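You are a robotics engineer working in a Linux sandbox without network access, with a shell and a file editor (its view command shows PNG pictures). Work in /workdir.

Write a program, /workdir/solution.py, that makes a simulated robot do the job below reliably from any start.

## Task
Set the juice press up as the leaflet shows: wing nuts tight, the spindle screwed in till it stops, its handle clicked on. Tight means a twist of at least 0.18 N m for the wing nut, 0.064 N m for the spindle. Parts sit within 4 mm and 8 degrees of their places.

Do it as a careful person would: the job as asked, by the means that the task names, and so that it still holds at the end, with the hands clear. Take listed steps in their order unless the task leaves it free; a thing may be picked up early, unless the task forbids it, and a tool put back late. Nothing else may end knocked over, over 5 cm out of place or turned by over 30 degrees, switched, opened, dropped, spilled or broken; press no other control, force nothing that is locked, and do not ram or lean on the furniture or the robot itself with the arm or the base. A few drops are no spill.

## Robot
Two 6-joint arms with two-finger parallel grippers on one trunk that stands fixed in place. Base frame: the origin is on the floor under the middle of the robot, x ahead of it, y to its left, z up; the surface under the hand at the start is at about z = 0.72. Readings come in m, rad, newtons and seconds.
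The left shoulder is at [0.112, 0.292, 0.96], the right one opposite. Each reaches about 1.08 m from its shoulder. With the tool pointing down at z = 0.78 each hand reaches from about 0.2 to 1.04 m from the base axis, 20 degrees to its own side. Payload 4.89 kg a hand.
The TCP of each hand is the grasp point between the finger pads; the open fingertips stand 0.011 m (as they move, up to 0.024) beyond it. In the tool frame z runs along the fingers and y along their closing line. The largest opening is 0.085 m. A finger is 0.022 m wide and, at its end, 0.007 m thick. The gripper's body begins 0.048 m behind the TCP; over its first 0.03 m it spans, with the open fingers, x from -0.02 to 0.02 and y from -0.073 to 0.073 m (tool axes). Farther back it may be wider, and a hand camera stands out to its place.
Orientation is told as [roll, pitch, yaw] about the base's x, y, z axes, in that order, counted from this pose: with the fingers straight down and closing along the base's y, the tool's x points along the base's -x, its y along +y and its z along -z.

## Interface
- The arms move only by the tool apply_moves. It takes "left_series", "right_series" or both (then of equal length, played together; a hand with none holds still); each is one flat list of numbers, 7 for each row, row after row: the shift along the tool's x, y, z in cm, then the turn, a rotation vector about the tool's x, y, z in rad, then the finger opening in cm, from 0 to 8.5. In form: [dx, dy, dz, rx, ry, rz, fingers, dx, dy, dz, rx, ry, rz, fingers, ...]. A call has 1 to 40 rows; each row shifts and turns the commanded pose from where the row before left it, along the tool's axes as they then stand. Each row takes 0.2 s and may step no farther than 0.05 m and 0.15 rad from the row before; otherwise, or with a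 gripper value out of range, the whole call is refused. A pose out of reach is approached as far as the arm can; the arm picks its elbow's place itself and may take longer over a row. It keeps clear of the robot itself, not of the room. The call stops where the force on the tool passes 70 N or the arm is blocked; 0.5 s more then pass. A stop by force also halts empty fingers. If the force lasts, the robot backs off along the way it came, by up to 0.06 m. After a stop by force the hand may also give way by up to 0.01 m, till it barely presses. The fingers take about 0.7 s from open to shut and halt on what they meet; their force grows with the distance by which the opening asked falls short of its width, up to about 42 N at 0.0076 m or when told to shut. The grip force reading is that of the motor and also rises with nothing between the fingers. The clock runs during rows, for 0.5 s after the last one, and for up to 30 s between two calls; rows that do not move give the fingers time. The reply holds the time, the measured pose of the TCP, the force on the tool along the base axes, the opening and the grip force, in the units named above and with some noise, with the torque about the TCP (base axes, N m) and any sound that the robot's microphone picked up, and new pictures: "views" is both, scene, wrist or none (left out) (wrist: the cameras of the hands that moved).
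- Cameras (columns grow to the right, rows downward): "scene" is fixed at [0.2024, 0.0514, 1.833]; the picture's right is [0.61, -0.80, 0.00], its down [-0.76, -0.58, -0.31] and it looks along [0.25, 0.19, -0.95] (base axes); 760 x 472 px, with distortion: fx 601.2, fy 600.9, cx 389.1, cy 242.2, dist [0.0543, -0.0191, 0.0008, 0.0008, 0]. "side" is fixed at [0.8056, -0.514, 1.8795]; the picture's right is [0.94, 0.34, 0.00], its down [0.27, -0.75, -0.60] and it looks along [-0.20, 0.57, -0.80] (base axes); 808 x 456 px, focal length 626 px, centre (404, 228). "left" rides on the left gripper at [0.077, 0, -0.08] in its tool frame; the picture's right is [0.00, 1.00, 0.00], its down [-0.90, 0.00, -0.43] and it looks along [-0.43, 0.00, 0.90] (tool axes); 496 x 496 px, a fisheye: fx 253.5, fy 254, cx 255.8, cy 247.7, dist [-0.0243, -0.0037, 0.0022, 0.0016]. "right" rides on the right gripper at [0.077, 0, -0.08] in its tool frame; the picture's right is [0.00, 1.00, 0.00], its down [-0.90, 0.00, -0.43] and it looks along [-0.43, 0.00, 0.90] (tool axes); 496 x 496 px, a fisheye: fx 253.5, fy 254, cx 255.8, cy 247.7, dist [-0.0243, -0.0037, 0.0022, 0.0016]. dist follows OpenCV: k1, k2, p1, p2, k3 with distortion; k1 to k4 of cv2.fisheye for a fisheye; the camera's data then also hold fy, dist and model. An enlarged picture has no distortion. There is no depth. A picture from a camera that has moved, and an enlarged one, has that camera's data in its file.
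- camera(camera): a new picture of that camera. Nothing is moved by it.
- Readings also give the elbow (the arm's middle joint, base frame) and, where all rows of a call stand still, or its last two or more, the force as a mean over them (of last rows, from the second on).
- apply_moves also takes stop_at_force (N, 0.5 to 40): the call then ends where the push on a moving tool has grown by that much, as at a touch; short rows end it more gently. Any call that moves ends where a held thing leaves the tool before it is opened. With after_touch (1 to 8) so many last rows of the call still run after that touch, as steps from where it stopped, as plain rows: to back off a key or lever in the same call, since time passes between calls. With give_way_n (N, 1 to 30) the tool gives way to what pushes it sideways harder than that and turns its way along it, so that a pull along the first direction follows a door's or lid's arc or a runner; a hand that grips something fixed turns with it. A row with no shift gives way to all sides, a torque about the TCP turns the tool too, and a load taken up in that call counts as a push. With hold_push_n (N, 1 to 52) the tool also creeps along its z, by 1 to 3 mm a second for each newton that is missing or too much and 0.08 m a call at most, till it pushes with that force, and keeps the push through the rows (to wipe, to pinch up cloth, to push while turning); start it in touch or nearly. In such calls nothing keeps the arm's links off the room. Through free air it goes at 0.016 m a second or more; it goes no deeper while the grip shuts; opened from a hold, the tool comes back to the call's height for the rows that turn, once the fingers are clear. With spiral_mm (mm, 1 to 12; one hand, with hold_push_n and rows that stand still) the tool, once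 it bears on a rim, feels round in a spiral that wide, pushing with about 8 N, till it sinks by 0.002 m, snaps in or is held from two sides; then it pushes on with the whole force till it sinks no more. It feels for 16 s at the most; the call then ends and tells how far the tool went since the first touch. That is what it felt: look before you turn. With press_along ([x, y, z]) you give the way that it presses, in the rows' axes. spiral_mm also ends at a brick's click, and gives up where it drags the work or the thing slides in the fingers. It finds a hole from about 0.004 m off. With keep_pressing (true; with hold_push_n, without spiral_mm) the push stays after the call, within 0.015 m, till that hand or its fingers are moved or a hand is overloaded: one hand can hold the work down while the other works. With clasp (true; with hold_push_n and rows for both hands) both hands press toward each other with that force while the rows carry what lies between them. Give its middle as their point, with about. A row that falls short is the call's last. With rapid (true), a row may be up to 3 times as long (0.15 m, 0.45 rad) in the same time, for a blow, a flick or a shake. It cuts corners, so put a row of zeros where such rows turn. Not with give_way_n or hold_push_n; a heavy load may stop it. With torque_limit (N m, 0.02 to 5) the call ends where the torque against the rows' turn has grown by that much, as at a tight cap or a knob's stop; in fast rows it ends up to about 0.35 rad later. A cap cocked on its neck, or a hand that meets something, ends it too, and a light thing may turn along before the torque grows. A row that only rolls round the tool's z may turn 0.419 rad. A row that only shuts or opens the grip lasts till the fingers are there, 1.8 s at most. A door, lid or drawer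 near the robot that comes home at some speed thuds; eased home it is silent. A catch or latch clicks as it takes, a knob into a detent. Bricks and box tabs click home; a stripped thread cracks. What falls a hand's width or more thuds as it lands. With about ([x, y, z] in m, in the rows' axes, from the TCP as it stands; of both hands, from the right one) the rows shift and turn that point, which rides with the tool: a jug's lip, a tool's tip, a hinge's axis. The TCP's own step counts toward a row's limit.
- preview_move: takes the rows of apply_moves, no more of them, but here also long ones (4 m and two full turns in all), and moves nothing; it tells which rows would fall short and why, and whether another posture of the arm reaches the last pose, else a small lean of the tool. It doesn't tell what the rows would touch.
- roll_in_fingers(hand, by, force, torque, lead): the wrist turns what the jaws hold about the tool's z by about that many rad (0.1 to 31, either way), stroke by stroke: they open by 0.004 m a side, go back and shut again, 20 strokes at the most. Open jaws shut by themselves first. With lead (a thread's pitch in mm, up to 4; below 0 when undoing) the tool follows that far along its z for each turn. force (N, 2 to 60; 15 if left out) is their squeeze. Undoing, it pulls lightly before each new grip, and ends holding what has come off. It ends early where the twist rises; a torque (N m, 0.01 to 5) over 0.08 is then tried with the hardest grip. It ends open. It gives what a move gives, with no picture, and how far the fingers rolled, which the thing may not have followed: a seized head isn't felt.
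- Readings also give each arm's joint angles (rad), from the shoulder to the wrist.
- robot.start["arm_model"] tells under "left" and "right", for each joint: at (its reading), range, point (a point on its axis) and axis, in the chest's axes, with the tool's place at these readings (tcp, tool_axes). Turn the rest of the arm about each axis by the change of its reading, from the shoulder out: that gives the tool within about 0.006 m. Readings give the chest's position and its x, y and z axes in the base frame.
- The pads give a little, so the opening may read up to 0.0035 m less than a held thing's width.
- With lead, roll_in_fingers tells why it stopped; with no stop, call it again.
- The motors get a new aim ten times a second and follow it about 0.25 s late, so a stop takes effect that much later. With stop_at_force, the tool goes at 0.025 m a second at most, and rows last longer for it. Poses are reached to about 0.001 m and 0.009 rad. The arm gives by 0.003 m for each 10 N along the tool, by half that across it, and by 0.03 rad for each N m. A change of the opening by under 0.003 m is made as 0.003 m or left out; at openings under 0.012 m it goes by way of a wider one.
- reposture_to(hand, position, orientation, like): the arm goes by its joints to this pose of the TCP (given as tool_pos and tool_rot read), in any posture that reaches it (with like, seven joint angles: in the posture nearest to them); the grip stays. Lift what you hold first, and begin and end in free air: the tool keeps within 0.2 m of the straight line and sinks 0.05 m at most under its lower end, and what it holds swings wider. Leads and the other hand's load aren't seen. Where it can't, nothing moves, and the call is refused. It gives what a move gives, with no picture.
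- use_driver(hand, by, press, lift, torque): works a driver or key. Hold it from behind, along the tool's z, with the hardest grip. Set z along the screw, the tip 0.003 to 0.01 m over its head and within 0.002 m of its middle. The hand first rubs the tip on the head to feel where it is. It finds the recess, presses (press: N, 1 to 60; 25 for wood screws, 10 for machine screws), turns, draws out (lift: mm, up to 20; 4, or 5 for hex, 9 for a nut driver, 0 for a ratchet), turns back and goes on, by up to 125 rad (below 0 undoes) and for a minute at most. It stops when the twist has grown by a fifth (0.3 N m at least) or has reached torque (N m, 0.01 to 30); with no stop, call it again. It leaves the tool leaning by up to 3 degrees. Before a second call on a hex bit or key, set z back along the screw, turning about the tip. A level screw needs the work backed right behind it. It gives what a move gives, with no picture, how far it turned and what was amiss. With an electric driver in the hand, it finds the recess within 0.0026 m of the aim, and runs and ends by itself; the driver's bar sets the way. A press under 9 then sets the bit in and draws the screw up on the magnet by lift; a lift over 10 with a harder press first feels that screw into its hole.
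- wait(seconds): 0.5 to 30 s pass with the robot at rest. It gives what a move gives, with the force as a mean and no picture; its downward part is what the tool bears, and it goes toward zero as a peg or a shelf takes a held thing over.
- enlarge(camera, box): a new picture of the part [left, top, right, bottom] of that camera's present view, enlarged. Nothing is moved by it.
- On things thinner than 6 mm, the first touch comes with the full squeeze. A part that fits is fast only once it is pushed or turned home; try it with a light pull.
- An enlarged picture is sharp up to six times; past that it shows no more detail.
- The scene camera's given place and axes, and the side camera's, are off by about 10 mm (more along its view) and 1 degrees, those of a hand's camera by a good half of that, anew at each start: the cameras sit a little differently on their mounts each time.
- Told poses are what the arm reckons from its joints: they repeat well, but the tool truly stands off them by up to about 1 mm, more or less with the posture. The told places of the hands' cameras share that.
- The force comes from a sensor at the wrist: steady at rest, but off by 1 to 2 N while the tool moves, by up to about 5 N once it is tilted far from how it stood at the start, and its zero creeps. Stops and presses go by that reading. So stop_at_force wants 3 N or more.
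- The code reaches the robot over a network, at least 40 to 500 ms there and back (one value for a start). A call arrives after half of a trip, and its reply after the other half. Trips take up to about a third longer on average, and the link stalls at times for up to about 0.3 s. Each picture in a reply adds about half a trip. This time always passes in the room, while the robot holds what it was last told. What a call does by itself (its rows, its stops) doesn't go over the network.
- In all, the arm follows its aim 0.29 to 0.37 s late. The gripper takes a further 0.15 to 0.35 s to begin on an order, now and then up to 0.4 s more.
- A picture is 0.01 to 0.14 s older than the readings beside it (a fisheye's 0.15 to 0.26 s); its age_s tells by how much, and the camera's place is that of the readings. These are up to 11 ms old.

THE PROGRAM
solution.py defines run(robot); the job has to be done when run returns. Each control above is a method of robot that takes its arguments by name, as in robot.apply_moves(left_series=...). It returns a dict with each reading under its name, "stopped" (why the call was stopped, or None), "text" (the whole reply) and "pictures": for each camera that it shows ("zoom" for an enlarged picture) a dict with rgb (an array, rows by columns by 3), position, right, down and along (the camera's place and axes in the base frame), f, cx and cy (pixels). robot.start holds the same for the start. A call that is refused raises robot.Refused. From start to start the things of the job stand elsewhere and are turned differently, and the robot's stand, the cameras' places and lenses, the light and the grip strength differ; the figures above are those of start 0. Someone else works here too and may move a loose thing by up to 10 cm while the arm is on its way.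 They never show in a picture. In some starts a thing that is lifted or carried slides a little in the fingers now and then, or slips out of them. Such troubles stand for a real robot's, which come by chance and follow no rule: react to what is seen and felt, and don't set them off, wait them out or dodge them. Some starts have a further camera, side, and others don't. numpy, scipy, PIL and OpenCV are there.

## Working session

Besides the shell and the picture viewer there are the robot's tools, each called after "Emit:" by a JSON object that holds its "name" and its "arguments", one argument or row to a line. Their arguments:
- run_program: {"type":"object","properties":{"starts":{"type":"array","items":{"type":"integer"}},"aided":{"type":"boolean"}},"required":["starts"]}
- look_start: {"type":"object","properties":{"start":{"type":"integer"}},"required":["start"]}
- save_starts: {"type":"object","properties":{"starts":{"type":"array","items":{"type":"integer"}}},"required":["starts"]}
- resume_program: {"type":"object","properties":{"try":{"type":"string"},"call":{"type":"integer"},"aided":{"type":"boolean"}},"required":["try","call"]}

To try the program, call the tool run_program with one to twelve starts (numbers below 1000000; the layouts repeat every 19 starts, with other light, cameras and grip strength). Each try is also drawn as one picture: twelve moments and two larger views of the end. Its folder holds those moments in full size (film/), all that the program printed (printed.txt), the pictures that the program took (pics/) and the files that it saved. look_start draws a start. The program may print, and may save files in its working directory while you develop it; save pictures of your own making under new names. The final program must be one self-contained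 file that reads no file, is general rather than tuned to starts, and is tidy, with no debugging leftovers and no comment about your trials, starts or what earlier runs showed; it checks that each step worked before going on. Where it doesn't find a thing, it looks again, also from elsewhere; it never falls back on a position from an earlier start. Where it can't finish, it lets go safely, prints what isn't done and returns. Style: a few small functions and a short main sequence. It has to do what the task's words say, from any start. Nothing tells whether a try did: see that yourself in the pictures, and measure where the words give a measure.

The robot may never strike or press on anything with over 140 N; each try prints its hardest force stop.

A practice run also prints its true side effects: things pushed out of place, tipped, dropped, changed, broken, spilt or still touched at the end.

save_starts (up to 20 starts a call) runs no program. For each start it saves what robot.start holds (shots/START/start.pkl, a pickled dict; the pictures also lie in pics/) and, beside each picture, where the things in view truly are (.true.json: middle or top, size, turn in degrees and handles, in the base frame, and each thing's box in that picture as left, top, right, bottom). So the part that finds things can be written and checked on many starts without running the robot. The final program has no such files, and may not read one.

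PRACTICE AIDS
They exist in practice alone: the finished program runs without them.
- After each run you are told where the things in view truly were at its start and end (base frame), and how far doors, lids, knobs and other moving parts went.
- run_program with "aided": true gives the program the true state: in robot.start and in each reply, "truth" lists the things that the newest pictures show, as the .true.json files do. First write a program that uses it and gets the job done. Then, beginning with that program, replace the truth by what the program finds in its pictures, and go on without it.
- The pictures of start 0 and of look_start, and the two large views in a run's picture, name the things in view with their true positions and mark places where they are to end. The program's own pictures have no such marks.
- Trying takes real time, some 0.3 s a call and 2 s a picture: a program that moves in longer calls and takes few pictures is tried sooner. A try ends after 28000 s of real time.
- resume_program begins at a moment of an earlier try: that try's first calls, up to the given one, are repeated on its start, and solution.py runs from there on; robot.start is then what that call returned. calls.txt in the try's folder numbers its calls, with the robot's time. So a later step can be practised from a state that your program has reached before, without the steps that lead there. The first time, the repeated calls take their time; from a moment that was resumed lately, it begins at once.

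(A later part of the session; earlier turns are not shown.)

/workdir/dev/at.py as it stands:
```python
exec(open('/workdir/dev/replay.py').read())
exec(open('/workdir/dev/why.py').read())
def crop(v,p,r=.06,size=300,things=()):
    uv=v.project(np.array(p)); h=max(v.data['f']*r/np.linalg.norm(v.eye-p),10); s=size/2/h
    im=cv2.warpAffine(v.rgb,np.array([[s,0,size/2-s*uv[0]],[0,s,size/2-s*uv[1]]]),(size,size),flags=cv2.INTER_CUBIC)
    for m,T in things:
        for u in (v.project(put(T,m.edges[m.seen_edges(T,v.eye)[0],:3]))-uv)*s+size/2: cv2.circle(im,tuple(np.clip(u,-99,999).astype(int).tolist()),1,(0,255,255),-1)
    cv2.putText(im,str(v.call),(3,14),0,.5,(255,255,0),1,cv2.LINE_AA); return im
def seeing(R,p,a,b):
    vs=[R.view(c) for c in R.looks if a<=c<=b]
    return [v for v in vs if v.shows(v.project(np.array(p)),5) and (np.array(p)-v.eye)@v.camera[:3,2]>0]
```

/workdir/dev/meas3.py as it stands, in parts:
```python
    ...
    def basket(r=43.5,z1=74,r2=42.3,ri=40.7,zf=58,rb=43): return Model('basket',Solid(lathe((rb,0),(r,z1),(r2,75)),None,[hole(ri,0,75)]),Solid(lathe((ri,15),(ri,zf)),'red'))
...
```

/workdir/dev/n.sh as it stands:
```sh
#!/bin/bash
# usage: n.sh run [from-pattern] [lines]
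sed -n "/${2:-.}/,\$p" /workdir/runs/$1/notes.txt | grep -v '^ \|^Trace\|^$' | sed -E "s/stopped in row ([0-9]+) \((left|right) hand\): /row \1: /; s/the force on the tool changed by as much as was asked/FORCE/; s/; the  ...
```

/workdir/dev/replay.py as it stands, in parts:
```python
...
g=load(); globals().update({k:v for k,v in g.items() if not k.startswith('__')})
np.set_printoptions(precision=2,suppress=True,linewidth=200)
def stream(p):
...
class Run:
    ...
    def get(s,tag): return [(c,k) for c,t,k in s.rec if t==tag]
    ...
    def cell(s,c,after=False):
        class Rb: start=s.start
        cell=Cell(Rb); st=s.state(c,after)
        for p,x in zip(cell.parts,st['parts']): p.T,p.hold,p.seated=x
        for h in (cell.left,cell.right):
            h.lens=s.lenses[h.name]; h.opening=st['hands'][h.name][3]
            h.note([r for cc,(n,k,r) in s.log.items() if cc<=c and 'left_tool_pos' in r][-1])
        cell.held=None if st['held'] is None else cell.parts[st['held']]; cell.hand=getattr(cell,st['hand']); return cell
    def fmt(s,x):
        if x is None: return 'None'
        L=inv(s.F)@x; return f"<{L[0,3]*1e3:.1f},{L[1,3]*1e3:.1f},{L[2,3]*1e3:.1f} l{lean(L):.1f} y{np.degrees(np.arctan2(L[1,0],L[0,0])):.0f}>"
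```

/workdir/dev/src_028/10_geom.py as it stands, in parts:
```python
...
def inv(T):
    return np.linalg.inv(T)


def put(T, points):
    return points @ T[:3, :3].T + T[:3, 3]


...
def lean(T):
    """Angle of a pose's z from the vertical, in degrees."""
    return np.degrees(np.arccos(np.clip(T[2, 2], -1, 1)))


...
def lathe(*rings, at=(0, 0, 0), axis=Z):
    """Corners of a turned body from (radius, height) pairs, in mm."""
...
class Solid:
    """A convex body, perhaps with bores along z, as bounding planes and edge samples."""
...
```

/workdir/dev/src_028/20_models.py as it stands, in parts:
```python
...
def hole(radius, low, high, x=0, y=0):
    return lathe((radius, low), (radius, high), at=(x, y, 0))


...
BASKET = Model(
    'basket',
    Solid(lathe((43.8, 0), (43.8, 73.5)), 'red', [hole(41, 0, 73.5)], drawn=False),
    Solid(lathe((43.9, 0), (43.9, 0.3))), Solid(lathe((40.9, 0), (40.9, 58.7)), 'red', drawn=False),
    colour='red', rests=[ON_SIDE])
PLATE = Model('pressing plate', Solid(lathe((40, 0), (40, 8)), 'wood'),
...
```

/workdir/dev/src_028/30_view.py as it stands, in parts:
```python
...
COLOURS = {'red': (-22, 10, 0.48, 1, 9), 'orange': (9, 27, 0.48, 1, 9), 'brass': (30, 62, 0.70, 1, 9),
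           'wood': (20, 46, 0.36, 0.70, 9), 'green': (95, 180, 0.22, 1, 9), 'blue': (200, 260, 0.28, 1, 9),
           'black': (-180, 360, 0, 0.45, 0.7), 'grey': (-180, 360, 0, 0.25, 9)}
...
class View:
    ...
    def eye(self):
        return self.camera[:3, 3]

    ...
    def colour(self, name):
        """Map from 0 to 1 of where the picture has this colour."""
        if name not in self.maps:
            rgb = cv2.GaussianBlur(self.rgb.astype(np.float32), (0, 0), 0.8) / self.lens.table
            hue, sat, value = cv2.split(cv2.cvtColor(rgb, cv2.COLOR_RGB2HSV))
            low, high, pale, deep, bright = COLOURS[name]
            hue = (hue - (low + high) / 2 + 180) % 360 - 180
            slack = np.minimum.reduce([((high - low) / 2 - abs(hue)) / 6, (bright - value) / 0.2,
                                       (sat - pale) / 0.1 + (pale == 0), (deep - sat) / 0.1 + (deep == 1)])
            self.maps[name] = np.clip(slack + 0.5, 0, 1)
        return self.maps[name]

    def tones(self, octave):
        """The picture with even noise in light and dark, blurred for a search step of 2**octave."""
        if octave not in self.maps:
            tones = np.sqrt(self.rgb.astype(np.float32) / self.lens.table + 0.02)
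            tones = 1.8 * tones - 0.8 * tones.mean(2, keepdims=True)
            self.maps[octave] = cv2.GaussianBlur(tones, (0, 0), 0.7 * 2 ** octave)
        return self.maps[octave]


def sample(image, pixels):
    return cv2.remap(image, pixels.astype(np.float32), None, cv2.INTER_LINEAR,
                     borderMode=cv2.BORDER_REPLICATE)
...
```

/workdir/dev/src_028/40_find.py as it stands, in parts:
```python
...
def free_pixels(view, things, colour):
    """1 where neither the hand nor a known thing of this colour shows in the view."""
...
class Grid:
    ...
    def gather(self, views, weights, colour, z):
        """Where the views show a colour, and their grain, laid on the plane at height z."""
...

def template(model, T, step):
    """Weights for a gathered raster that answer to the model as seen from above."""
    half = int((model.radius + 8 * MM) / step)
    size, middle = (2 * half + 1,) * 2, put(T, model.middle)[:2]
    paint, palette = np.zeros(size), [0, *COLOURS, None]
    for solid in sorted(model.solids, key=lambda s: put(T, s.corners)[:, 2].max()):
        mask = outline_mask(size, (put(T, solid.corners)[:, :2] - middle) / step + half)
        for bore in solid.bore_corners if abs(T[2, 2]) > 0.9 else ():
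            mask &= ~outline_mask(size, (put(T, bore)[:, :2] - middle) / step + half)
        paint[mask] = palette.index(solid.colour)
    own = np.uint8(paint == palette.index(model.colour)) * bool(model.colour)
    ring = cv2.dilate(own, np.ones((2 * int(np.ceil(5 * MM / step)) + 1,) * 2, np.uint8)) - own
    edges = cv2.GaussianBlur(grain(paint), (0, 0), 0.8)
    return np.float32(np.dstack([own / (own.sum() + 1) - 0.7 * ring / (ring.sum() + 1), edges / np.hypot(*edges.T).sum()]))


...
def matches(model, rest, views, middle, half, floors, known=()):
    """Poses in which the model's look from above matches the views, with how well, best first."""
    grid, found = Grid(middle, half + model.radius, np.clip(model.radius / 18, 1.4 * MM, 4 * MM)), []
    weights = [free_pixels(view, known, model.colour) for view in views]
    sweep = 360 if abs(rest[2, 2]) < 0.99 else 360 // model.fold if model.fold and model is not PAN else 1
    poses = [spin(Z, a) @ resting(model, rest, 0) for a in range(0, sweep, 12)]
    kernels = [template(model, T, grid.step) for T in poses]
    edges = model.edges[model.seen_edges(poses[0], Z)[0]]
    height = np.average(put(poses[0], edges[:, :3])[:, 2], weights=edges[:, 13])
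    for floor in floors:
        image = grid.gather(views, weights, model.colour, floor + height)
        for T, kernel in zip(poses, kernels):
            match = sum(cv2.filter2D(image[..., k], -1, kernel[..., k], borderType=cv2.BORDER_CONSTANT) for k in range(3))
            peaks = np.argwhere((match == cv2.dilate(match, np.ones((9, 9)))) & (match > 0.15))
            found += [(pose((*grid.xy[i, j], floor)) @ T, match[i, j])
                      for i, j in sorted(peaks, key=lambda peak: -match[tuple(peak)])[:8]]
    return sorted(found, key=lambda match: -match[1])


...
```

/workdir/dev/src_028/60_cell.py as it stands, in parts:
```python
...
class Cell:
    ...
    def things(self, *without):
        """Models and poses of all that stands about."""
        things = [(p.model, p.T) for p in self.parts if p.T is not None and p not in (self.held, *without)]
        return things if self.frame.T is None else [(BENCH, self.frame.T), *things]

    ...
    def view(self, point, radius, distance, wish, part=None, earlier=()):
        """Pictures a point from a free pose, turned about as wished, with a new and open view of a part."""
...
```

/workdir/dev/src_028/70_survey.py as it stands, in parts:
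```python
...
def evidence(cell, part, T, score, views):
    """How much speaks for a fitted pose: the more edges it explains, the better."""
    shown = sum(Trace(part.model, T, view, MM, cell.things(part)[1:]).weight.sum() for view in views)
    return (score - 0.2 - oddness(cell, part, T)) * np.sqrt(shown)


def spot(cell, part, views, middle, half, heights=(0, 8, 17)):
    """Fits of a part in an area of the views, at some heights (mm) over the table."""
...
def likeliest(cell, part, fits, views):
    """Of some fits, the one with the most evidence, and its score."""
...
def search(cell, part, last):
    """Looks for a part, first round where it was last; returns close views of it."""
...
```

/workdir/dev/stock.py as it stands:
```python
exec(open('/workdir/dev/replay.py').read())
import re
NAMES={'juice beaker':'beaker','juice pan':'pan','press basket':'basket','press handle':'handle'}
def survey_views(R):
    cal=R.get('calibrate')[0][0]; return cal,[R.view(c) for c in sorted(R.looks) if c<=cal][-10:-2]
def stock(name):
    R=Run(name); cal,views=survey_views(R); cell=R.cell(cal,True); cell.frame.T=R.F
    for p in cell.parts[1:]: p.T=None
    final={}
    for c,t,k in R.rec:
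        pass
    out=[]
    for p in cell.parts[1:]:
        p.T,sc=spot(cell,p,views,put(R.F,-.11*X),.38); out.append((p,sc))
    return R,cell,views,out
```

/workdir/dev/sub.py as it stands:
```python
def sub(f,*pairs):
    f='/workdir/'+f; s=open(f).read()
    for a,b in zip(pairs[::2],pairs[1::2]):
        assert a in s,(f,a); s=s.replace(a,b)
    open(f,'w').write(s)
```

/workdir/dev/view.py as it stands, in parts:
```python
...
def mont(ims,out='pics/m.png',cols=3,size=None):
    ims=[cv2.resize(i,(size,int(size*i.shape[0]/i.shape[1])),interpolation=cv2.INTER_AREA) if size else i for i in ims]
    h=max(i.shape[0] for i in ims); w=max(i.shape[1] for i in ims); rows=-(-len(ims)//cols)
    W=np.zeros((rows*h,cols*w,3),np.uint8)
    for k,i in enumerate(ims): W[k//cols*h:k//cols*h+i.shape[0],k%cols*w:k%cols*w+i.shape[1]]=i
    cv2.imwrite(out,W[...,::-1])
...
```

View /workdir/pics/m.png

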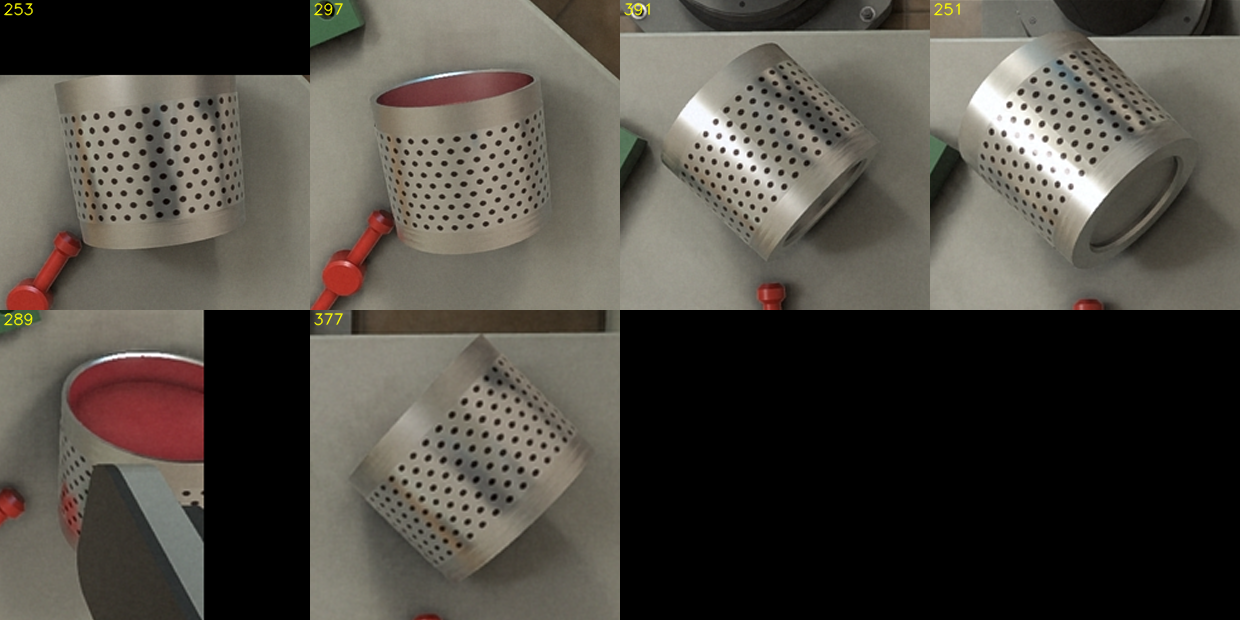

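```bash
cd /workdir && export OMP_NUM_THREADS=1 OPENBLAS_NUM_THREADS=1 && W=150 dev/n.sh 028_start84 'do DONE drain' 32; cat > /tmp/a.py <<'E'
exec(open('/workdir/dev/at.py').read())
for d in sorted(glob.glob('/workdir/runs/02[23568]_*')):
    s=d.split('/')[-1]; t=open(d+'/notes.txt').read()
    if 'basket was not found' in t or 'basket cannot' in t: print(s,[l[:70] for l in t.splitlines() if 'DROPPED basket' in l])
for d in sorted(glob.glob('/workdir/runs/023_*')):
    R=Run(d.split('/')[-1])
    for c,k in R.get('drop'):
        if k['part']==4 and k['truth']: print(d[-7:],k['calls'],k['truth']['centre'],k['truth']['tilt'])
E
python /tmp/a.py
```

```text
[115 340s] do DONE drain disc
[120 349s]   find basket <-221.0,53.2,0.5 l0.0 y-3> 0.62
[123 355s]   approach Grip(w4 c0.0 tilt0) <-221.0,53.2,0.6 l0.0 y-3> 0.765 lean 0
[128 366s]   close_on gap 4.1 F [1.0,0.0,0.7] off [-0.2,-0.3,0.2]
[130 369s]   hold <-220.3,54.5,20.1 l0.5 y-3> moved [-0.3,0.8,-0.4] [-0.0,0.1,-0.0] 0.645 gap 4.1 F [0.3,0.1,-3.3]
[131 372s]      ! {} row 8: the held thing left the tool[heard: thud] F [0.0,-0.1,0.1] M [0.01,0.03,0.01]
[131 372s]    carry TROUBLE the arm did not arrive: row 8: the held thing left the tool
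[148 432s]    search basket <-216.7,30.8,0.6 l0.0 y0>
[148 432s]   find basket <-216.7,30.8,0.6 l0.0 y0> 0.573
[151 441s]   approach Grip(w4 c0.0 tilt0) <-216.6,31.0,0.8 l0.0 y1> 0.69 lean 0
[156 452s]   close_on gap 4.3 F [0.6,-1.3,0.4] off [-0.1,-0.3,0.4]
[158 455s]   hold <-218.3,37.4,15.4 l2.9 y1> moved [-3.0,3.8,4.5] [-2.9,-1.1,0.1] 0.613 gap 4.3 F [0.3,-0.6,-3.9]
[161 465s]   release gap 12.0 F [0.6,-0.5,-0.5]
[161 465s]   fit_on TROUBLE the basket slid in the fingers
[168 477s]   find basket <-216.0,31.7,0.5 l0.0 y-0> 0.568
[171 484s]   approach Grip(w4 c0.0 tilt0) <-216.1,31.7,0.8 l0.0 y-1> 0.685 lean 0
[176 495s]   close_on gap 4.1 F [-0.2,-0.5,0.8] off [0.5,0.7,0.0]
[178 498s]   hold <-219.2,36.9,16.4 l2.8 y-1> moved [-3.0,2.9,4.5] [-2.2,-1.8,-0.6] 0.59 gap 4.3 F [0.5,-0.5,-3.3]
[181 508s]   release gap 12.0 F [0.4,-0.2,0.1]
[181 508s]   fit_on TROUBLE the basket slid in the fingers
[200 548s]  take_stock <-7.8,-240.2,-0.2 l0.0 y-0> cpu 31s
[204 585s]   find basket <-215.2,31.9,0.6 l0.0 y-1> 0.552
[212 602s]    find basket <-176.9,-18.7,0.6 l0.0 y-0> 0.787
[215 608s]   approach Grip(w4 c0.0 tilt0) <-177.0,-18.7,1.0 l0.0 y1> 0.805 lean 0
[220 619s]   close_on gap 4.3 F [0.1,-0.1,-0.1] off [-0.1,-0.1,-0.1]
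[222 622s]   hold <-176.8,-17.1,20.8 l0.6 y1> moved [-1.1,-1.2,0.0] [0.3,-0.1,-0.2] 0.642 gap 4.3 F [0.7,-0.5,-3.8]
[224 630s]    hold <-1.4,0.2,100.3 l0.4 y-180> moved [1.3,-0.4,0.1] [0.4,0.2,-0.3] 0.797 gap 4.3 F [0.9,-0.1,-3.8]
[224 630s]   carry <1.3,-0.9,71.3 l0.0 y180> 0.758 lean 0
[226 636s]   lower <1.6,-1.3,72.3 l0.1 y180> gap 4.3 F [0.8,-0.6,1.2]
[228 643s]   release gap 12.0 F [0.6,-0.8,-0.2]
[229 643s]   confirm basket <1.8,-0.9,71.9 l0.4 y180> 0.919
[229 643s] do DONE basket cpu 48s
022_start45 ['[115 272s]    DROPPED basket <-82.5,-23.8,130.2 l0.1 y10> 13 18 thud']
026_start71 ['[103 218s]    DROPPED basket <0.8,-0.6,130.2 l0.3 y0> 10 13 None']
028_start82 []
_start0 (146, 152, 157) [0.326, 0.35, 0.757] 180
start12 (148, 154, 155) [-0.605, -0.106, 0.044] 90
_start2 (146, 152, 157) [0.511, 0.204, 0.757] 0
start24 (156, 162, 167) [0.396, 0.292, 0.757] 0
start25 (246, 252, 257) [0.375, 0.163, 0.757] 0
start27 (150, 156, 161) [0.68, 0.218, 0.825] 8
_start3 (227, 233, 238) [0.418, 0.317, 0.757] 0
_start7 (146, 152, 157) [0.493, 0.243, 0.765] 10
_start9 (146, 152, 157) [0.422, 0.242, 0.764] 90
```

```bash
cd /workdir && export OMP_NUM_THREADS=1 OPENBLAS_NUM_THREADS=1 && cat dev/exp11.py; cat > /tmp/a.py <<'E'
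exec(open('/workdir/dev/at.py').read())
out=collections.defaultdict(list)
for d in sorted(glob.glob('/workdir/runs/023_*')):
    R=Run(d.split('/')[-1]); cell=R.cell(60)
    for c,k in R.get('drop'):
        t=k['truth']; name=cell.parts[k['part']].model.name; L=put(inv(R.F),k['last'][:3,3])*1e3
        out[name].append('none' if not t else f"{t['tilt']}@{(t['centre'][2]-.72)*1e3:.0f}")
for n,v in out.items(): print(n,' '.join(v))
E
python /tmp/a.py
```

```text
# ======== data: dropped parts, pictured
_run, _Cell = run, Cell
NAMES = {'beaker': 'juice beaker', 'pan': 'juice pan', 'basket': 'press basket', 'handle': 'press handle'}
def run(robot):
    cell = begin(robot); robot = cell.hand.robot; hand = cell.left
    rng = np.random.default_rng(int(abs(robot.start['left_tool_pos'][0]) * 1e4))
    survey(cell)
    order = [SPINDLE, BEAM, HANDLE, DISC, BASKET, PLATE, BEAKER, WASHER, NUT, PAN]
    for model in order:
        part = next(p for p in cell.parts if p.model is model); step = next(s for s in STEPS if s.model is model)
        place = cell.frame.T @ pose(np.array(step.at) * MM); goals = [(0, raised(place, step.rise) @ t) for t in step.turns]
        try:
            if not pick(cell, part, goals, find(cell, part)): say('SKIP', part); continue
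            held = Grip(inv(part.hold), hand.gap + 1, None, 0)
            goal = best_goal(cell, part, held, goals, np.inf, {}, -1.5 * MM)[1]
            path = [hand.aim]
            for T in cell.route(raised(goal, step.entry + 0.014) @ held.T): path += hand.leg(path[-1], T)
            k = int(min(rng.integers(6, 15), len(path) - 2))
            steps = [inv(A) @ B for A, B in itertools.pairwise(path[:k + 2])]
            rows = [float(v) for i, s in enumerate(steps) for v in (*s[:3, 3] * 100, *turn_of(s), (hand.opening if i < k - 2 else min(hand.gap + 8, 85)) / 10)]
            hand.note(robot.apply_moves(left_series=rows)); hand.opening = rows[-1] * 10; hand.fingers(hand.opening)
            cell.held, part.T = None, landing(cell, part, hand.T @ part.hold); last = part.T
            say('DROPPED', part, hand.T @ part.hold, k, len(path)); c0 = CALLS[0]
            robot.wait(seconds=3)
            part.T = None
            next(wide_looks(cell, last)); c1 = CALLS[0]
            tr = [t for cam in ('scene',) for t in robot.camera(camera=cam).get('truth') or [] if t['name'] == NAMES.get(model.name, model.name)]
            others = [p.middle for p in cell.parts if p.model is model and p.T is not None]
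            tr = [t for t in tr if all(np.linalg.norm(o - t['centre']) > 0.01 for o in others)]
            if not tr: say('NO TRUTH'); record('drop', part=cell.parts.index(part), last=last, calls=(c0, c1, c1), truth=None); continue
            t = tr[0]; part.T = pose(t['centre']) @ spin(Z, t['yaw']) @ spin(X, t['tilt']) @ pose(-model.middle)
            say('TRUTH', part, part.T)
            try: close_looks(cell, part)
            except Trouble as e: say('no close look', e)
            record('drop', part=cell.parts.index(part), last=last, calls=(c0, c1, CALLS[0]), truth=t)
        except (Trouble, robot.Refused) as e:
            say('FAILED', part, e)
            try:
                back_off(cell); let_go(cell)
            except Trouble: pass
            part.lost = False
    say('end cpu', time.process_time())
spindle 90@14 90@14 90@14 91@23 84@19 84@11 84@11 84@11 96@18 84@11 84@19 84@11
cross beam 0@31 3@26 0@13 2@24 4@20 0@13 0@21 0@88 0@13 5@19 2@23
handle 0@9 149@14 90@21 0@17 0@17 0@9 180@17 0@9 180@9 0@9 180@9
drain disc 0@5 0@5 0@67 0@5 11@10 0@5 0@5 0@5 0@5 180@5 19@14
basket 180@37 90@-676 0@37 0@37 0@37 8@105 0@37 10@45 90@44
pressing plate 0@16 6@20 0@16 0@16 11@27 0@16 0@16 140@19 0@16 140@19 51@40
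beaker 0@33 88@21 78@35 88@21 48@29 0@21 88@21 0@33 88@-699 0@33 0@33
washer 0@9 90@74 90@20 22@14 180@9 0@13 0@9 0@13 8@19 90@-708 180@13 180@13
wing nut 126@8 126@16 90@9 90@9 126@16 90@17
pan 180@12 180@12 0@12 175@80 0@12 0@12 0@12 0@12 0@12
```

```bash
cd /workdir && cat dev/evalclose.py dev/evalstock.py dev/layouts.py; grep -h "put_aside True pan" -B8 -A2 runs/02[56]*/notes.txt | cut -c1-120 | head -40
```

```text
exec(open('/workdir/dev/evalfind.py').read().split("if __name__")[0])
for s in map(int,sys.argv[1:]):
    R=run_of(s); cell=cell_of(R); t0=time.time(); line=[]
    for p,T in zip(cell.parts,pickle.load(open(f'/workdir/dev/found{s}.pkl','rb'))): p.T=T
    for n,t,calls in sorted(closeups(R),key=lambda c:c[0]):
        m=g[n]; p=min((p for p in cell.parts if p.model is m),key=lambda p:np.linalg.norm(p.middle-t['centre']) if p.T is not None else .05)
        T,sc=spot(cell,p,[R.view(c) for c in calls],np.array(t['centre']),.03)
        if T is None: line.append(n[:4]+' NONE'); continue
        p.T=T; l=m.corners; e=np.linalg.norm(put(T,(l.min(0)+l.max(0))/2)-t['centre'])*1000; dl=lean(T)-t['tilt']
        line.append(f"{n[:4]} {sc*100:.0f}"+(f" !!{e:.0f}mm {dl:.0f}d" if e>1.6 or abs(dl)>2 else ''))
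    print(s,f'{time.time()-t0:.0f}s',' | '.join(line),flush=True)
    pickle.dump([p.T for p in cell.parts],open(f'/workdir/dev/close{s}.pkl','wb'))
exec(open('/workdir/dev/stock.py').read())
def truths(n):
    out={}
    for f in glob.glob(f'/workdir/shots/{n%19}/**/*.true.json',recursive=True):
        d=json.load(open(f))
        for t in (d if isinstance(d,list) else d['things']):
            if 'centre' in t: out[(NAMES.get(t['name'],t['name']),tuple(t['centre']))]=t
    return out
for name in sys.argv[1:]:
    t0=time.process_time(); TR=truths(int(name.split('start')[1]))
    R=Run(name); cal,views=survey_views(R); cell=R.cell(cal,True); cell.frame.T=R.F
    for p in cell.parts[1:]: p.T=None
    o=[]
    for p in cell.parts[1:]:
        m=p.model; fits=spot(cell,p,views,put(R.F,-.11*X),.38); p.T,sc=likeliest(cell,p,fits,views)
        if p.T is None: o.append(f'{m.name}:NONE'); continue
        c=put(p.T,(m.corners.min(0)+m.corners.max(0))/2); same=[t for k,t in TR.items() if k[0]==m.name]
        if not same: continue
        t=min(same,key=lambda t:np.linalg.norm(c-t['centre'])); d=np.linalg.norm(c-t['centre'])*1e3; a=abs(lean(p.T)-t['tilt'])
        if d>4 or a>10 or sc<.38 and m is not BOARD:
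            o.append(f'{m.name}:{d:.0f}mm/{a:.0f}d/{sc:.2f}')
            if d>20: o.append(R.fmt(p.T)+str([(round(np.min([np.linalg.norm(put(T,m.middle)-t['centre']) for t in same])*1e3),round(float(s),2),round(float(evidence(cell,p,T,s,views)),1)) for T,s in fits if s>.2]))
    print(name,*o,'cpu %.0f'%(time.process_time()-t0),flush=True)
exec(open('/workdir/dev/replay.py').read())
import os
def layouts():
    """layout -> list of (name, pose in base), from the surveys of earlier runs"""
    if os.path.exists('/workdir/dev/layouts.pkl'): return pickle.load(open('/workdir/dev/layouts.pkl','rb'))
    L={}
    for d in sorted(glob.glob('/workdir/runs/02[124]_start*')):
        s=int(d.split('start')[1])
        for c,t,k in stream(d+'/rec.pkl'):
            if t=='survey':
                if s%19 not in L or all(p[0] is not None for p in k['state']['parts']): L[s%19]=[p[0] for p in k['state']['parts']]
                break
    pickle.dump(L,open('/workdir/dev/layouts.pkl','wb')); return L
```

```bash
cd /workdir && export OMP_NUM_THREADS=1 OPENBLAS_NUM_THREADS=1 && grep -h "put_aside True" runs/02[5678]*/notes.txt | sed -E 's/.*True //' | cut -c1-70 | sort | head -40 | tr '\n' ';'; cat > /tmp/a.py <<'E'
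exec(open('/workdir/dev/at.py').read())
def holes(v):
    grey=cv2.GaussianBlur(v.rgb.astype(np.float32).mean(2),(0,0),0.5)+10
    n=2*int(v.data['f']*0.011)+3
    lines=[np.ones((1,n),np.uint8),np.ones((n,1),np.uint8),np.eye(n,dtype=np.uint8),np.eye(n,dtype=np.uint8)[::-1].copy()]
    back=np.min([cv2.morphologyEx(grey,cv2.MORPH_CLOSE,k) for k in lines],axis=0)
    dots=np.clip((1-grey/back-0.12)/0.15,0,1)
    return np.clip(cv2.GaussianBlur(dots,(0,0),n*0.55)/0.07,0,1),n
out=[]
for s,cs in (('028_start82',(251,253,269,297,389,391)),('023_start9',(149,152,155,157))):
    R=Run(s)
    for c in cs:
        c=min(R.looks,key=lambda x:abs(x-c)); v=R.view(c); h,n=holes(v); print(c,v.size,round(v.data['f']),n,end='; ')
        im=v.rgb.astype(np.float32); im[...,1]=im[...,1]*(1-h)+255*h*.8; out.append(im.astype(np.uint8))
mont(out,cols=4,size=320)
E
python /tmp/a.py
```

```text
basket <-210.2,180.4,0.4 l0.1 y30>;basket <-210.8,140.0,0.9 l0.3 y-30> cpu 10s;basket <-230.1,160.5,0.2 l0.1 y-30> cpu 9s;beaker <-241.1,-18.3,20.9 l87.0 y150> cpu 24s;beaker <-321.0,-58.0,20.3 l87.0 y150> cpu 21s;cross beam <-269.5,19.5,0.6 l0.3 y90>;cross beam <-290.2,-200.1,1.0 l0.0 y150>;cross beam <-309.9,-320.4,0.7 l0.1 y120> cpu 8s;handle <-290.1,-161.4,0.1 l1.0 y152> cpu 11s;handle <-290.6,-228.8,45.0 l62.0 y90>;pressing plate <-255.3,129.4,31.0 l50.1 y150>;spindle <-318.2,-129.3,7.2 l84.6 y150> cpu 34s;spindle <-377.5,-271.4,5.7 l84.5 y30> cpu 16s;spindle <-378.5,-271.3,6.8 l84.6 y30> cpu 16s;spindle <-398.1,-347.9,7.4 l85.1 y120> cpu 16s;wing nut <-219.7,-20.2,8.6 l90.3 y-90>;wing nut <-220.9,-34.8,9.2 l90.1 y-60> cpu 77s;wing nut <-224.2,109.0,8.6 l90.2 y-30> cpu 74s;wing nut <-224.4,-10.3,8.6 l90.1 y-30> cpu 82s;wing nut <-238.8,-45.3,9.1 l90.0 y120> cpu 87s;wing nut <-260.5,-274.8,8.9 l90.1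 y-60> cpu 57s;wing nut <-260.6,-185.5,9.2 l90.1 y-120> cpu 75s;wing nut <-265.3,-210.6,10.4 l90.0 y-30> cpu 63s;wing nut <-265.4,-110.9,8.7 l89.8 y-30> cpu 95s;wing nut <-269.7,-29.7,8.7 l89.9 y0> cpu 64s;wing nut <-270.2,-310.4,9.7 l89.7 y-180> cpu 61s;wing nut <-275.1,-68.9,8.3 l90.2 y150> cpu 70s;wing nut <-275.6,-289.7,10.4 l89.7 y150> cpu 54s;wing nut <-275.9,-309.2,9.6 l90.1 y150> cpu 63s;wing nut <-278.5,-184.5,8.8 l89.9 y120> cpu 67s;wing nut <-279.0,-274.7,9.1 l89.9 y60> cpu 81s;wing nut <-280.3,-280.4,9.1 l89.9 y90> cpu 65s;wing nut <-280.4,-279.6,9.2 l89.8 y90> cpu 64s;wing nut <-280.4,-325.1,8.8 l89.9 y-120> cpu 77s;251 (496, 496) 476 13; 253 (496, 496) 477 13; 269 (496, 496) 423 11; 297 (496, 496) 477 13; 389 (496, 496) 471 13; 391 (496, 496) 477 13; 150 (496, 496) 479 13; 152 (496, 496) 479 13; 155 (496, 496) 659 17; 157 (496, 496) 650 17; 
```

View /workdir/pics/m.png

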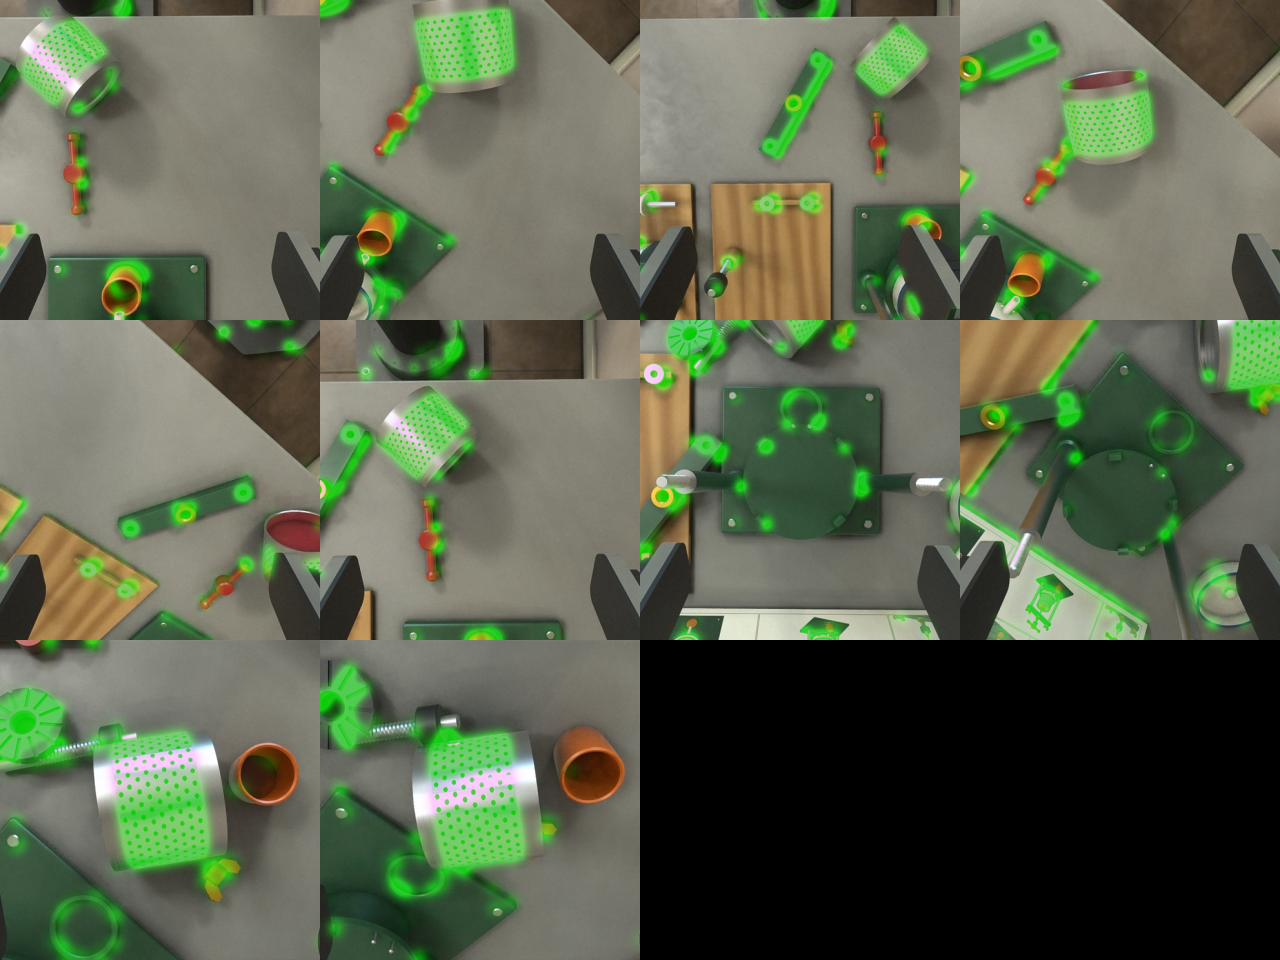

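```bash
cd /workdir && export OMP_NUM_THREADS=1 OPENBLAS_NUM_THREADS=1 && cat > /tmp/base.py <<'E'
exec(open('/workdir/dev/at.py').read())
# upright baskets: close views in recent runs, error against the truth
import re
TR={}
def up():
    out=[]
    for d in sorted(glob.glob('/workdir/runs/028_*'))+sorted(glob.glob('/workdir/runs/024_*')):
        R=Run(d.split('/')[-1]); notes=open(d+'/notes.txt').read()
        m=re.search(r'\[(\d+) \d+s\] +find basket',notes); a=re.search(r'\[(\d+) \d+s\] +find basket.*\n\[(\d+) \d+s\] +approach',notes)
        c=re.search(r'\[(\d+) \d+s\] +confirm basket',notes); h=re.search(r'\[(\d+) \d+s\] +hold <-?\d\.\d,-?\d\.\d,(99|10\d)\.\d',notes)
        if not (a and c and h): continue
        c1,c2=int(a[1]),int(a[2]); vs=[R.view(x) for x in R.looks if x<=c1][-2:]+[R.view(c2)]
        cell=R.cell(c2,True); out.append((d[-2:],cell.parts[4].T,vs,[(m.name,T) for m,T in cell.things(cell.parts[4])[1:]]))
        for call in int(h[1]),int(c[1]):
            cell=R.cell(call,True); out.append((d[-2:],cell.parts[4].T,[R.view(call)],[(m.name,T) for m,T in cell.things(cell.parts[4])[1:]]))
    return out
D=up()
for x in D:
    for v in x[2]: v.cover=[(None,v.tool)]; v.gap=None
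pickle.dump([(s,T,[(v.data,v.lens.error,v.lens.table,v.lens.mount,v.call) for v in vs],o) for s,T,vs,o in D],open('/tmp/up.pkl','wb')); print(len(D))
E
python /tmp/base.py
python - <<'E'
exec(open('/workdir/dev/sub.py').read())
sub('src/20_models.py', '''    Solid(lathe((43.9, 0), (43.9, 0.3))), Solid(lathe((40.9, 0), (40.9, 58.7)), 'red', drawn=False),
''', '''    Solid(lathe((43.8, 0), (43.8, 73.5)), None, [hole(41, 0, 73.5)]),
    Solid(lathe((43.9, 9), (43.9, 59)), 'holes', [hole(41, 9, 59)], drawn=False),
    Solid(lathe((41, 0), (41, 5)), None, [hole(31, 0, 5)], drawn=False),
    Solid(lathe((40.9, 5), (40.9, 58.7)), 'red', drawn=False),
''')
sub('src/30_view.py', '''        if name not in self.maps:
            rgb = cv2.GaussianBlur(self.rgb.astype(np.float32), (0, 0), 0.8) / self.lens.table
            hue, sat, value = cv2.split(cv2.cvtColor(rgb, cv2.COLOR_RGB2HSV))
            low, high, pale, deep, bright = COLOURS[name]
            hue = (hue - (low + high) / 2 + 180) % 360 - 180
            slack = np.minimum.reduce([((high - low) / 2 - abs(hue)) / 6, (bright - value) / 0.2,
                                       (sat - pale) / 0.1 + (pale == 0), (deep - sat) / 0.1 + (deep == 1)])
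            self.maps[name] = np.clip(slack + 0.5, 0, 1)
        return self.maps[name]
''', '''        if name not in self.maps:
            self.maps[name] = self.holes() if name == 'holes' else self.tint(*COLOURS[name])
        return self.maps[name]

    def tint(self, low, high, pale, deep, bright):
        rgb = cv2.GaussianBlur(self.rgb.astype(np.float32), (0, 0), 0.8) / self.lens.table
        hue, sat, value = cv2.split(cv2.cvtColor(rgb, cv2.COLOR_RGB2HSV))
        hue = (hue - (low + high) / 2 + 180) % 360 - 180
        slack = np.minimum.reduce([((high - low) / 2 - abs(hue)) / 6, (bright - value) / 0.2,
                                   (sat - pale) / 0.1 + (pale == 0), (deep - sat) / 0.1 + (deep == 1)])
        return np.clip(slack + 0.5, 0, 1)

    def holes(self):
        """Where small dark dots crowd on something bright."""
        grey = cv2.GaussianBlur((self.rgb.astype(np.float32) / self.lens.table).mean(2), (0, 0), 0.5)
        cross = np.eye(2 * int(self.data['f'] * 0.011) + 3, dtype=np.uint8)
        lines = cross, np.fliplr(cross), np.ones_like(cross[:1]), np.ones_like(cross[:, :1])
        ground = np.min([cv2.morphologyEx(grey, cv2.MORPH_CLOSE, line) for line in lines], axis=0)
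        dots = np.clip((0.88 * ground - grey) / 0.15, 0, 1) * (ground > 0.6)
        return np.clip(cv2.GaussianBlur(dots, (0, 0), 0.55 * len(cross)) / 0.07, 0, 1)
''')
sub('src/40_find.py', 'def template(model, T, step):', 'def template(model, T, colour, step):',
 "[0, *COLOURS, None]", "[0, *COLOURS, 'holes', None]",
 "np.uint8(paint == palette.index(model.colour)) * bool(model.colour)", "np.uint8(paint == palette.index(colour)) * bool(colour)",
 "    weights = [free_pixels(view, known, model.colour) for view in views]\n", "    colour = 'holes' if model is BASKET and lean(rest) > 45 else model.colour\n    weights = [free_pixels(view, known, colour) for view in views]\n",
 "template(model, T, grid.step)", "template(model, T, colour, grid.step)", "grid.gather(views, weights, model.colour, floor + height)", "grid.gather(views, weights, colour, floor + height)")
E
cat > /tmp/a.py <<'E'
exec(open('/workdir/dev/at.py').read())
print(len(BASKET.edges))
R=Run('028_start82'); cell=R.cell(255); part=cell.parts[4]; part.lost=True; part.T=None
cs=sorted(R.looks); print([c for c in cs if 240<c<300])
out=[]
for calls,mid,half in (([c for c in cs if 240<c<256][-2:],np.array([.49,.227,cell.table]),.15),):
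    views=[R.view(c) for c in calls]; t=time.time()
    fits=spot(cell,part,views,mid,half)
    for T,s in fits: print(R.fmt(T),put(T,BASKET.middle),round(s,2),round(evidence(cell,part,T,s,views),1))
    T,s=likeliest(cell,part,fits,views); out+=[crop(v,put(T,BASKET.middle),.08,400,[(BASKET,T)]) for v in views]
R=Run('023_start9'); cell=R.cell(152); part=cell.parts[4]; part.lost=True
views=[R.view(c) for c in R.looks if 152<c<=157]; fits=spot(cell,part,views,np.array([0.422, 0.242, 0.764]),.05)
for T,s in fits: print(R.fmt(T),put(T,BASKET.middle),round(s,2),round(evidence(cell,part,T,s,views),1))
T,s=likeliest(cell,part,fits,views); out+=[crop(v,put(T,BASKET.middle),.08,400,[(BASKET,T)]) for v in views]
mont(out,cols=2)
E
sed -i 's/precision=2/precision=3/' dev/replay.py; python /tmp/a.py
```

```text
60
1488
[242, 247, 249, 251, 253, 255, 257, 259, 261, 263, 265, 267, 269, 271, 273, 275, 277, 279, 281, 283, 285, 287, 289, 291, 293, 295, 297, 299]Traceback (most recent call last):
  File "/tmp/a.py", line 9, in <module>
    for T,s in fits: print(R.fmt(T),put(T,BASKET.middle),round(s,2),round(evidence(cell,part,T,s,views),1))
                                    ~~~^^^^^^^^^^^^^^^^^
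  File "/workdir/src/10_geom.py", line 20, in put
    return points @ T[:3, :3].T + T[:3, 3]
                    ~^^^^^^^^
TypeError: 'NoneType' object is not subscriptable
```

View /workdir/pics/m.png

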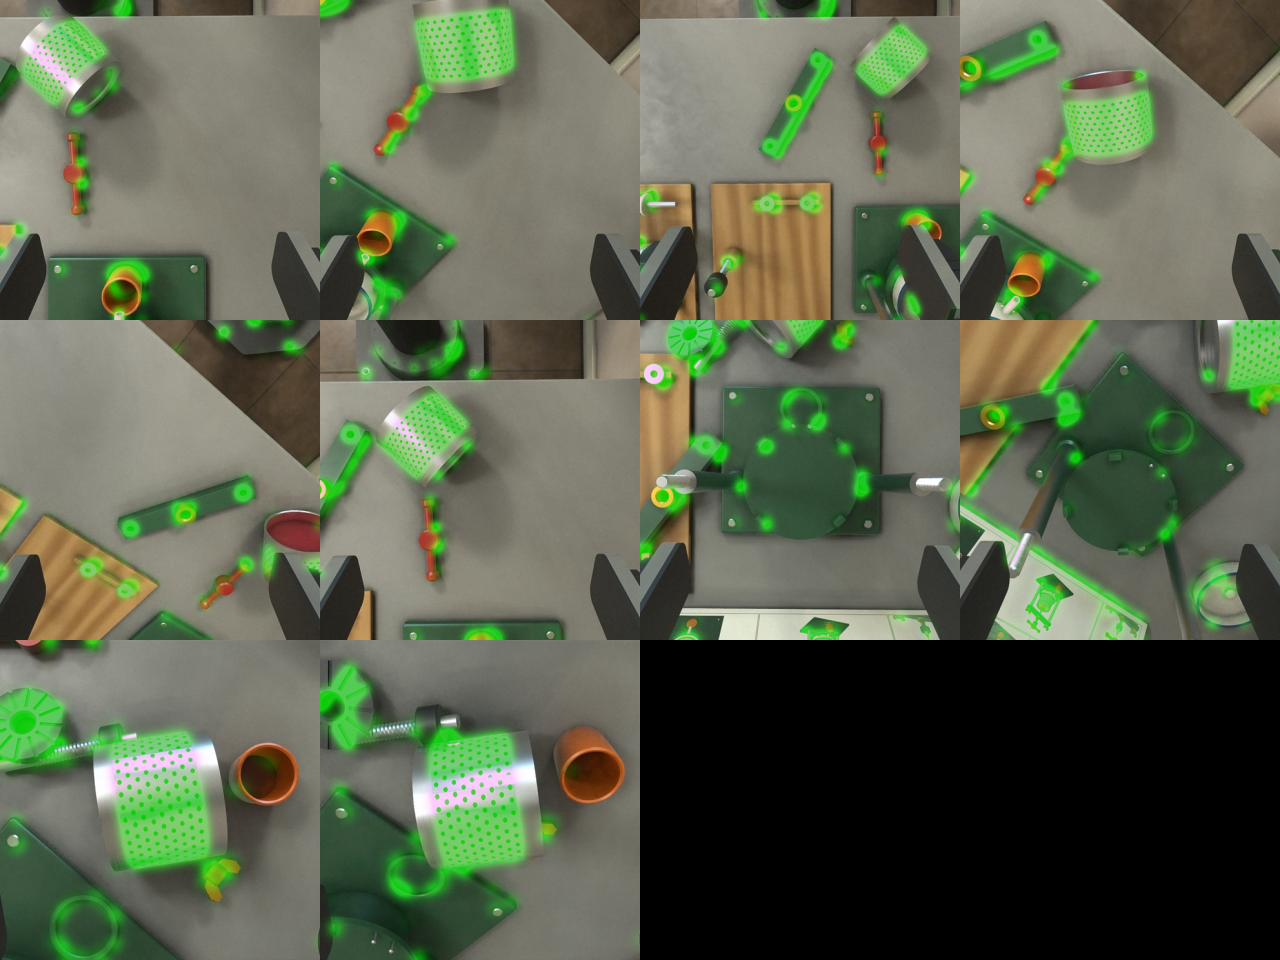

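```bash
cd /workdir && export OMP_NUM_THREADS=1 OPENBLAS_NUM_THREADS=1 && python - <<'E'
exec(open('/workdir/dev/sub.py').read())
sub('src/20_models.py', "    Solid(lathe((43.9, 9), (43.9, 59)), 'holes', [hole(41, 9, 59)], drawn=False),\n", "    Solid(lathe((43.8, 9), (43.8, 58.5)), 'holes', drawn=False),\n")
sub('src/40_find.py', "key=lambda s: put(T, s.corners)[:, 2].max())", "key=lambda s: put(T, s.corners)[:, 2].max().round(5))")
E
sed -i 's/\[c for c in cs if 240<c<256\]\[-2:\]/[251,253]/; s/for T,s in fits: print/for T,s in fits: T is None or print/' /tmp/a.py; python /tmp/a.py
```

```text
1296
[242, 247, 249, 251, 253, 255, 257, 259, 261, 263, 265, 267, 269, 271, 273, 275, 277, 279, 281, 283, 285, 287, 289, 291, 293, 295, 297, 299]
<-368.5,-164.6,21.6 l2.4 y0> [0.407 0.049 0.778] 0.15 -0.5
<-123.6,-123.3,33.1 l27.7 y2> [0.653 0.072 0.785] 0.42 2.2
<-291.1,-114.4,17.9 l10.5 y0> [0.482 0.104 0.774] 0.13 -3.8
<-375.0,-84.9,47.7 l91.6 y136> [0.426 0.153 0.767] 0.44 5.9
<-323.8,-32.2,45.7 l88.4 y-44> [0.426 0.153 0.767] 0.46 6.8
<-325.2,-66.8,38.8 l88.8 y-120> [0.418 0.164 0.759] 0.14 -2.0
<-379.4,-33.3,24.2 l93.0 y35> [0.417 0.149 0.742] 0.26 -8.8
<-207.0,-28.4,-6.0 l8.9 y2> [0.421 0.238 0.75 ] 0.18 -7.4
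<-147.7,-93.4,19.9 l5.7 y-0> [0.479 0.171 0.776] 0.12 -2.3
<-231.9,3.6,47.1 l89.9 y49> [0.42  0.241 0.767] 0.47 6.3
<-177.0,-44.5,47.7 l89.2 y-130> [0.419 0.241 0.768] 0.51 7.1
<-171.8,12.4,41.6 l98.3 y-38> [0.429 0.246 0.756] 0.35 -1.2
<-231.4,-53.9,39.4 l96.6 y139> [0.416 0.236 0.755] 0.17 -7.0
```

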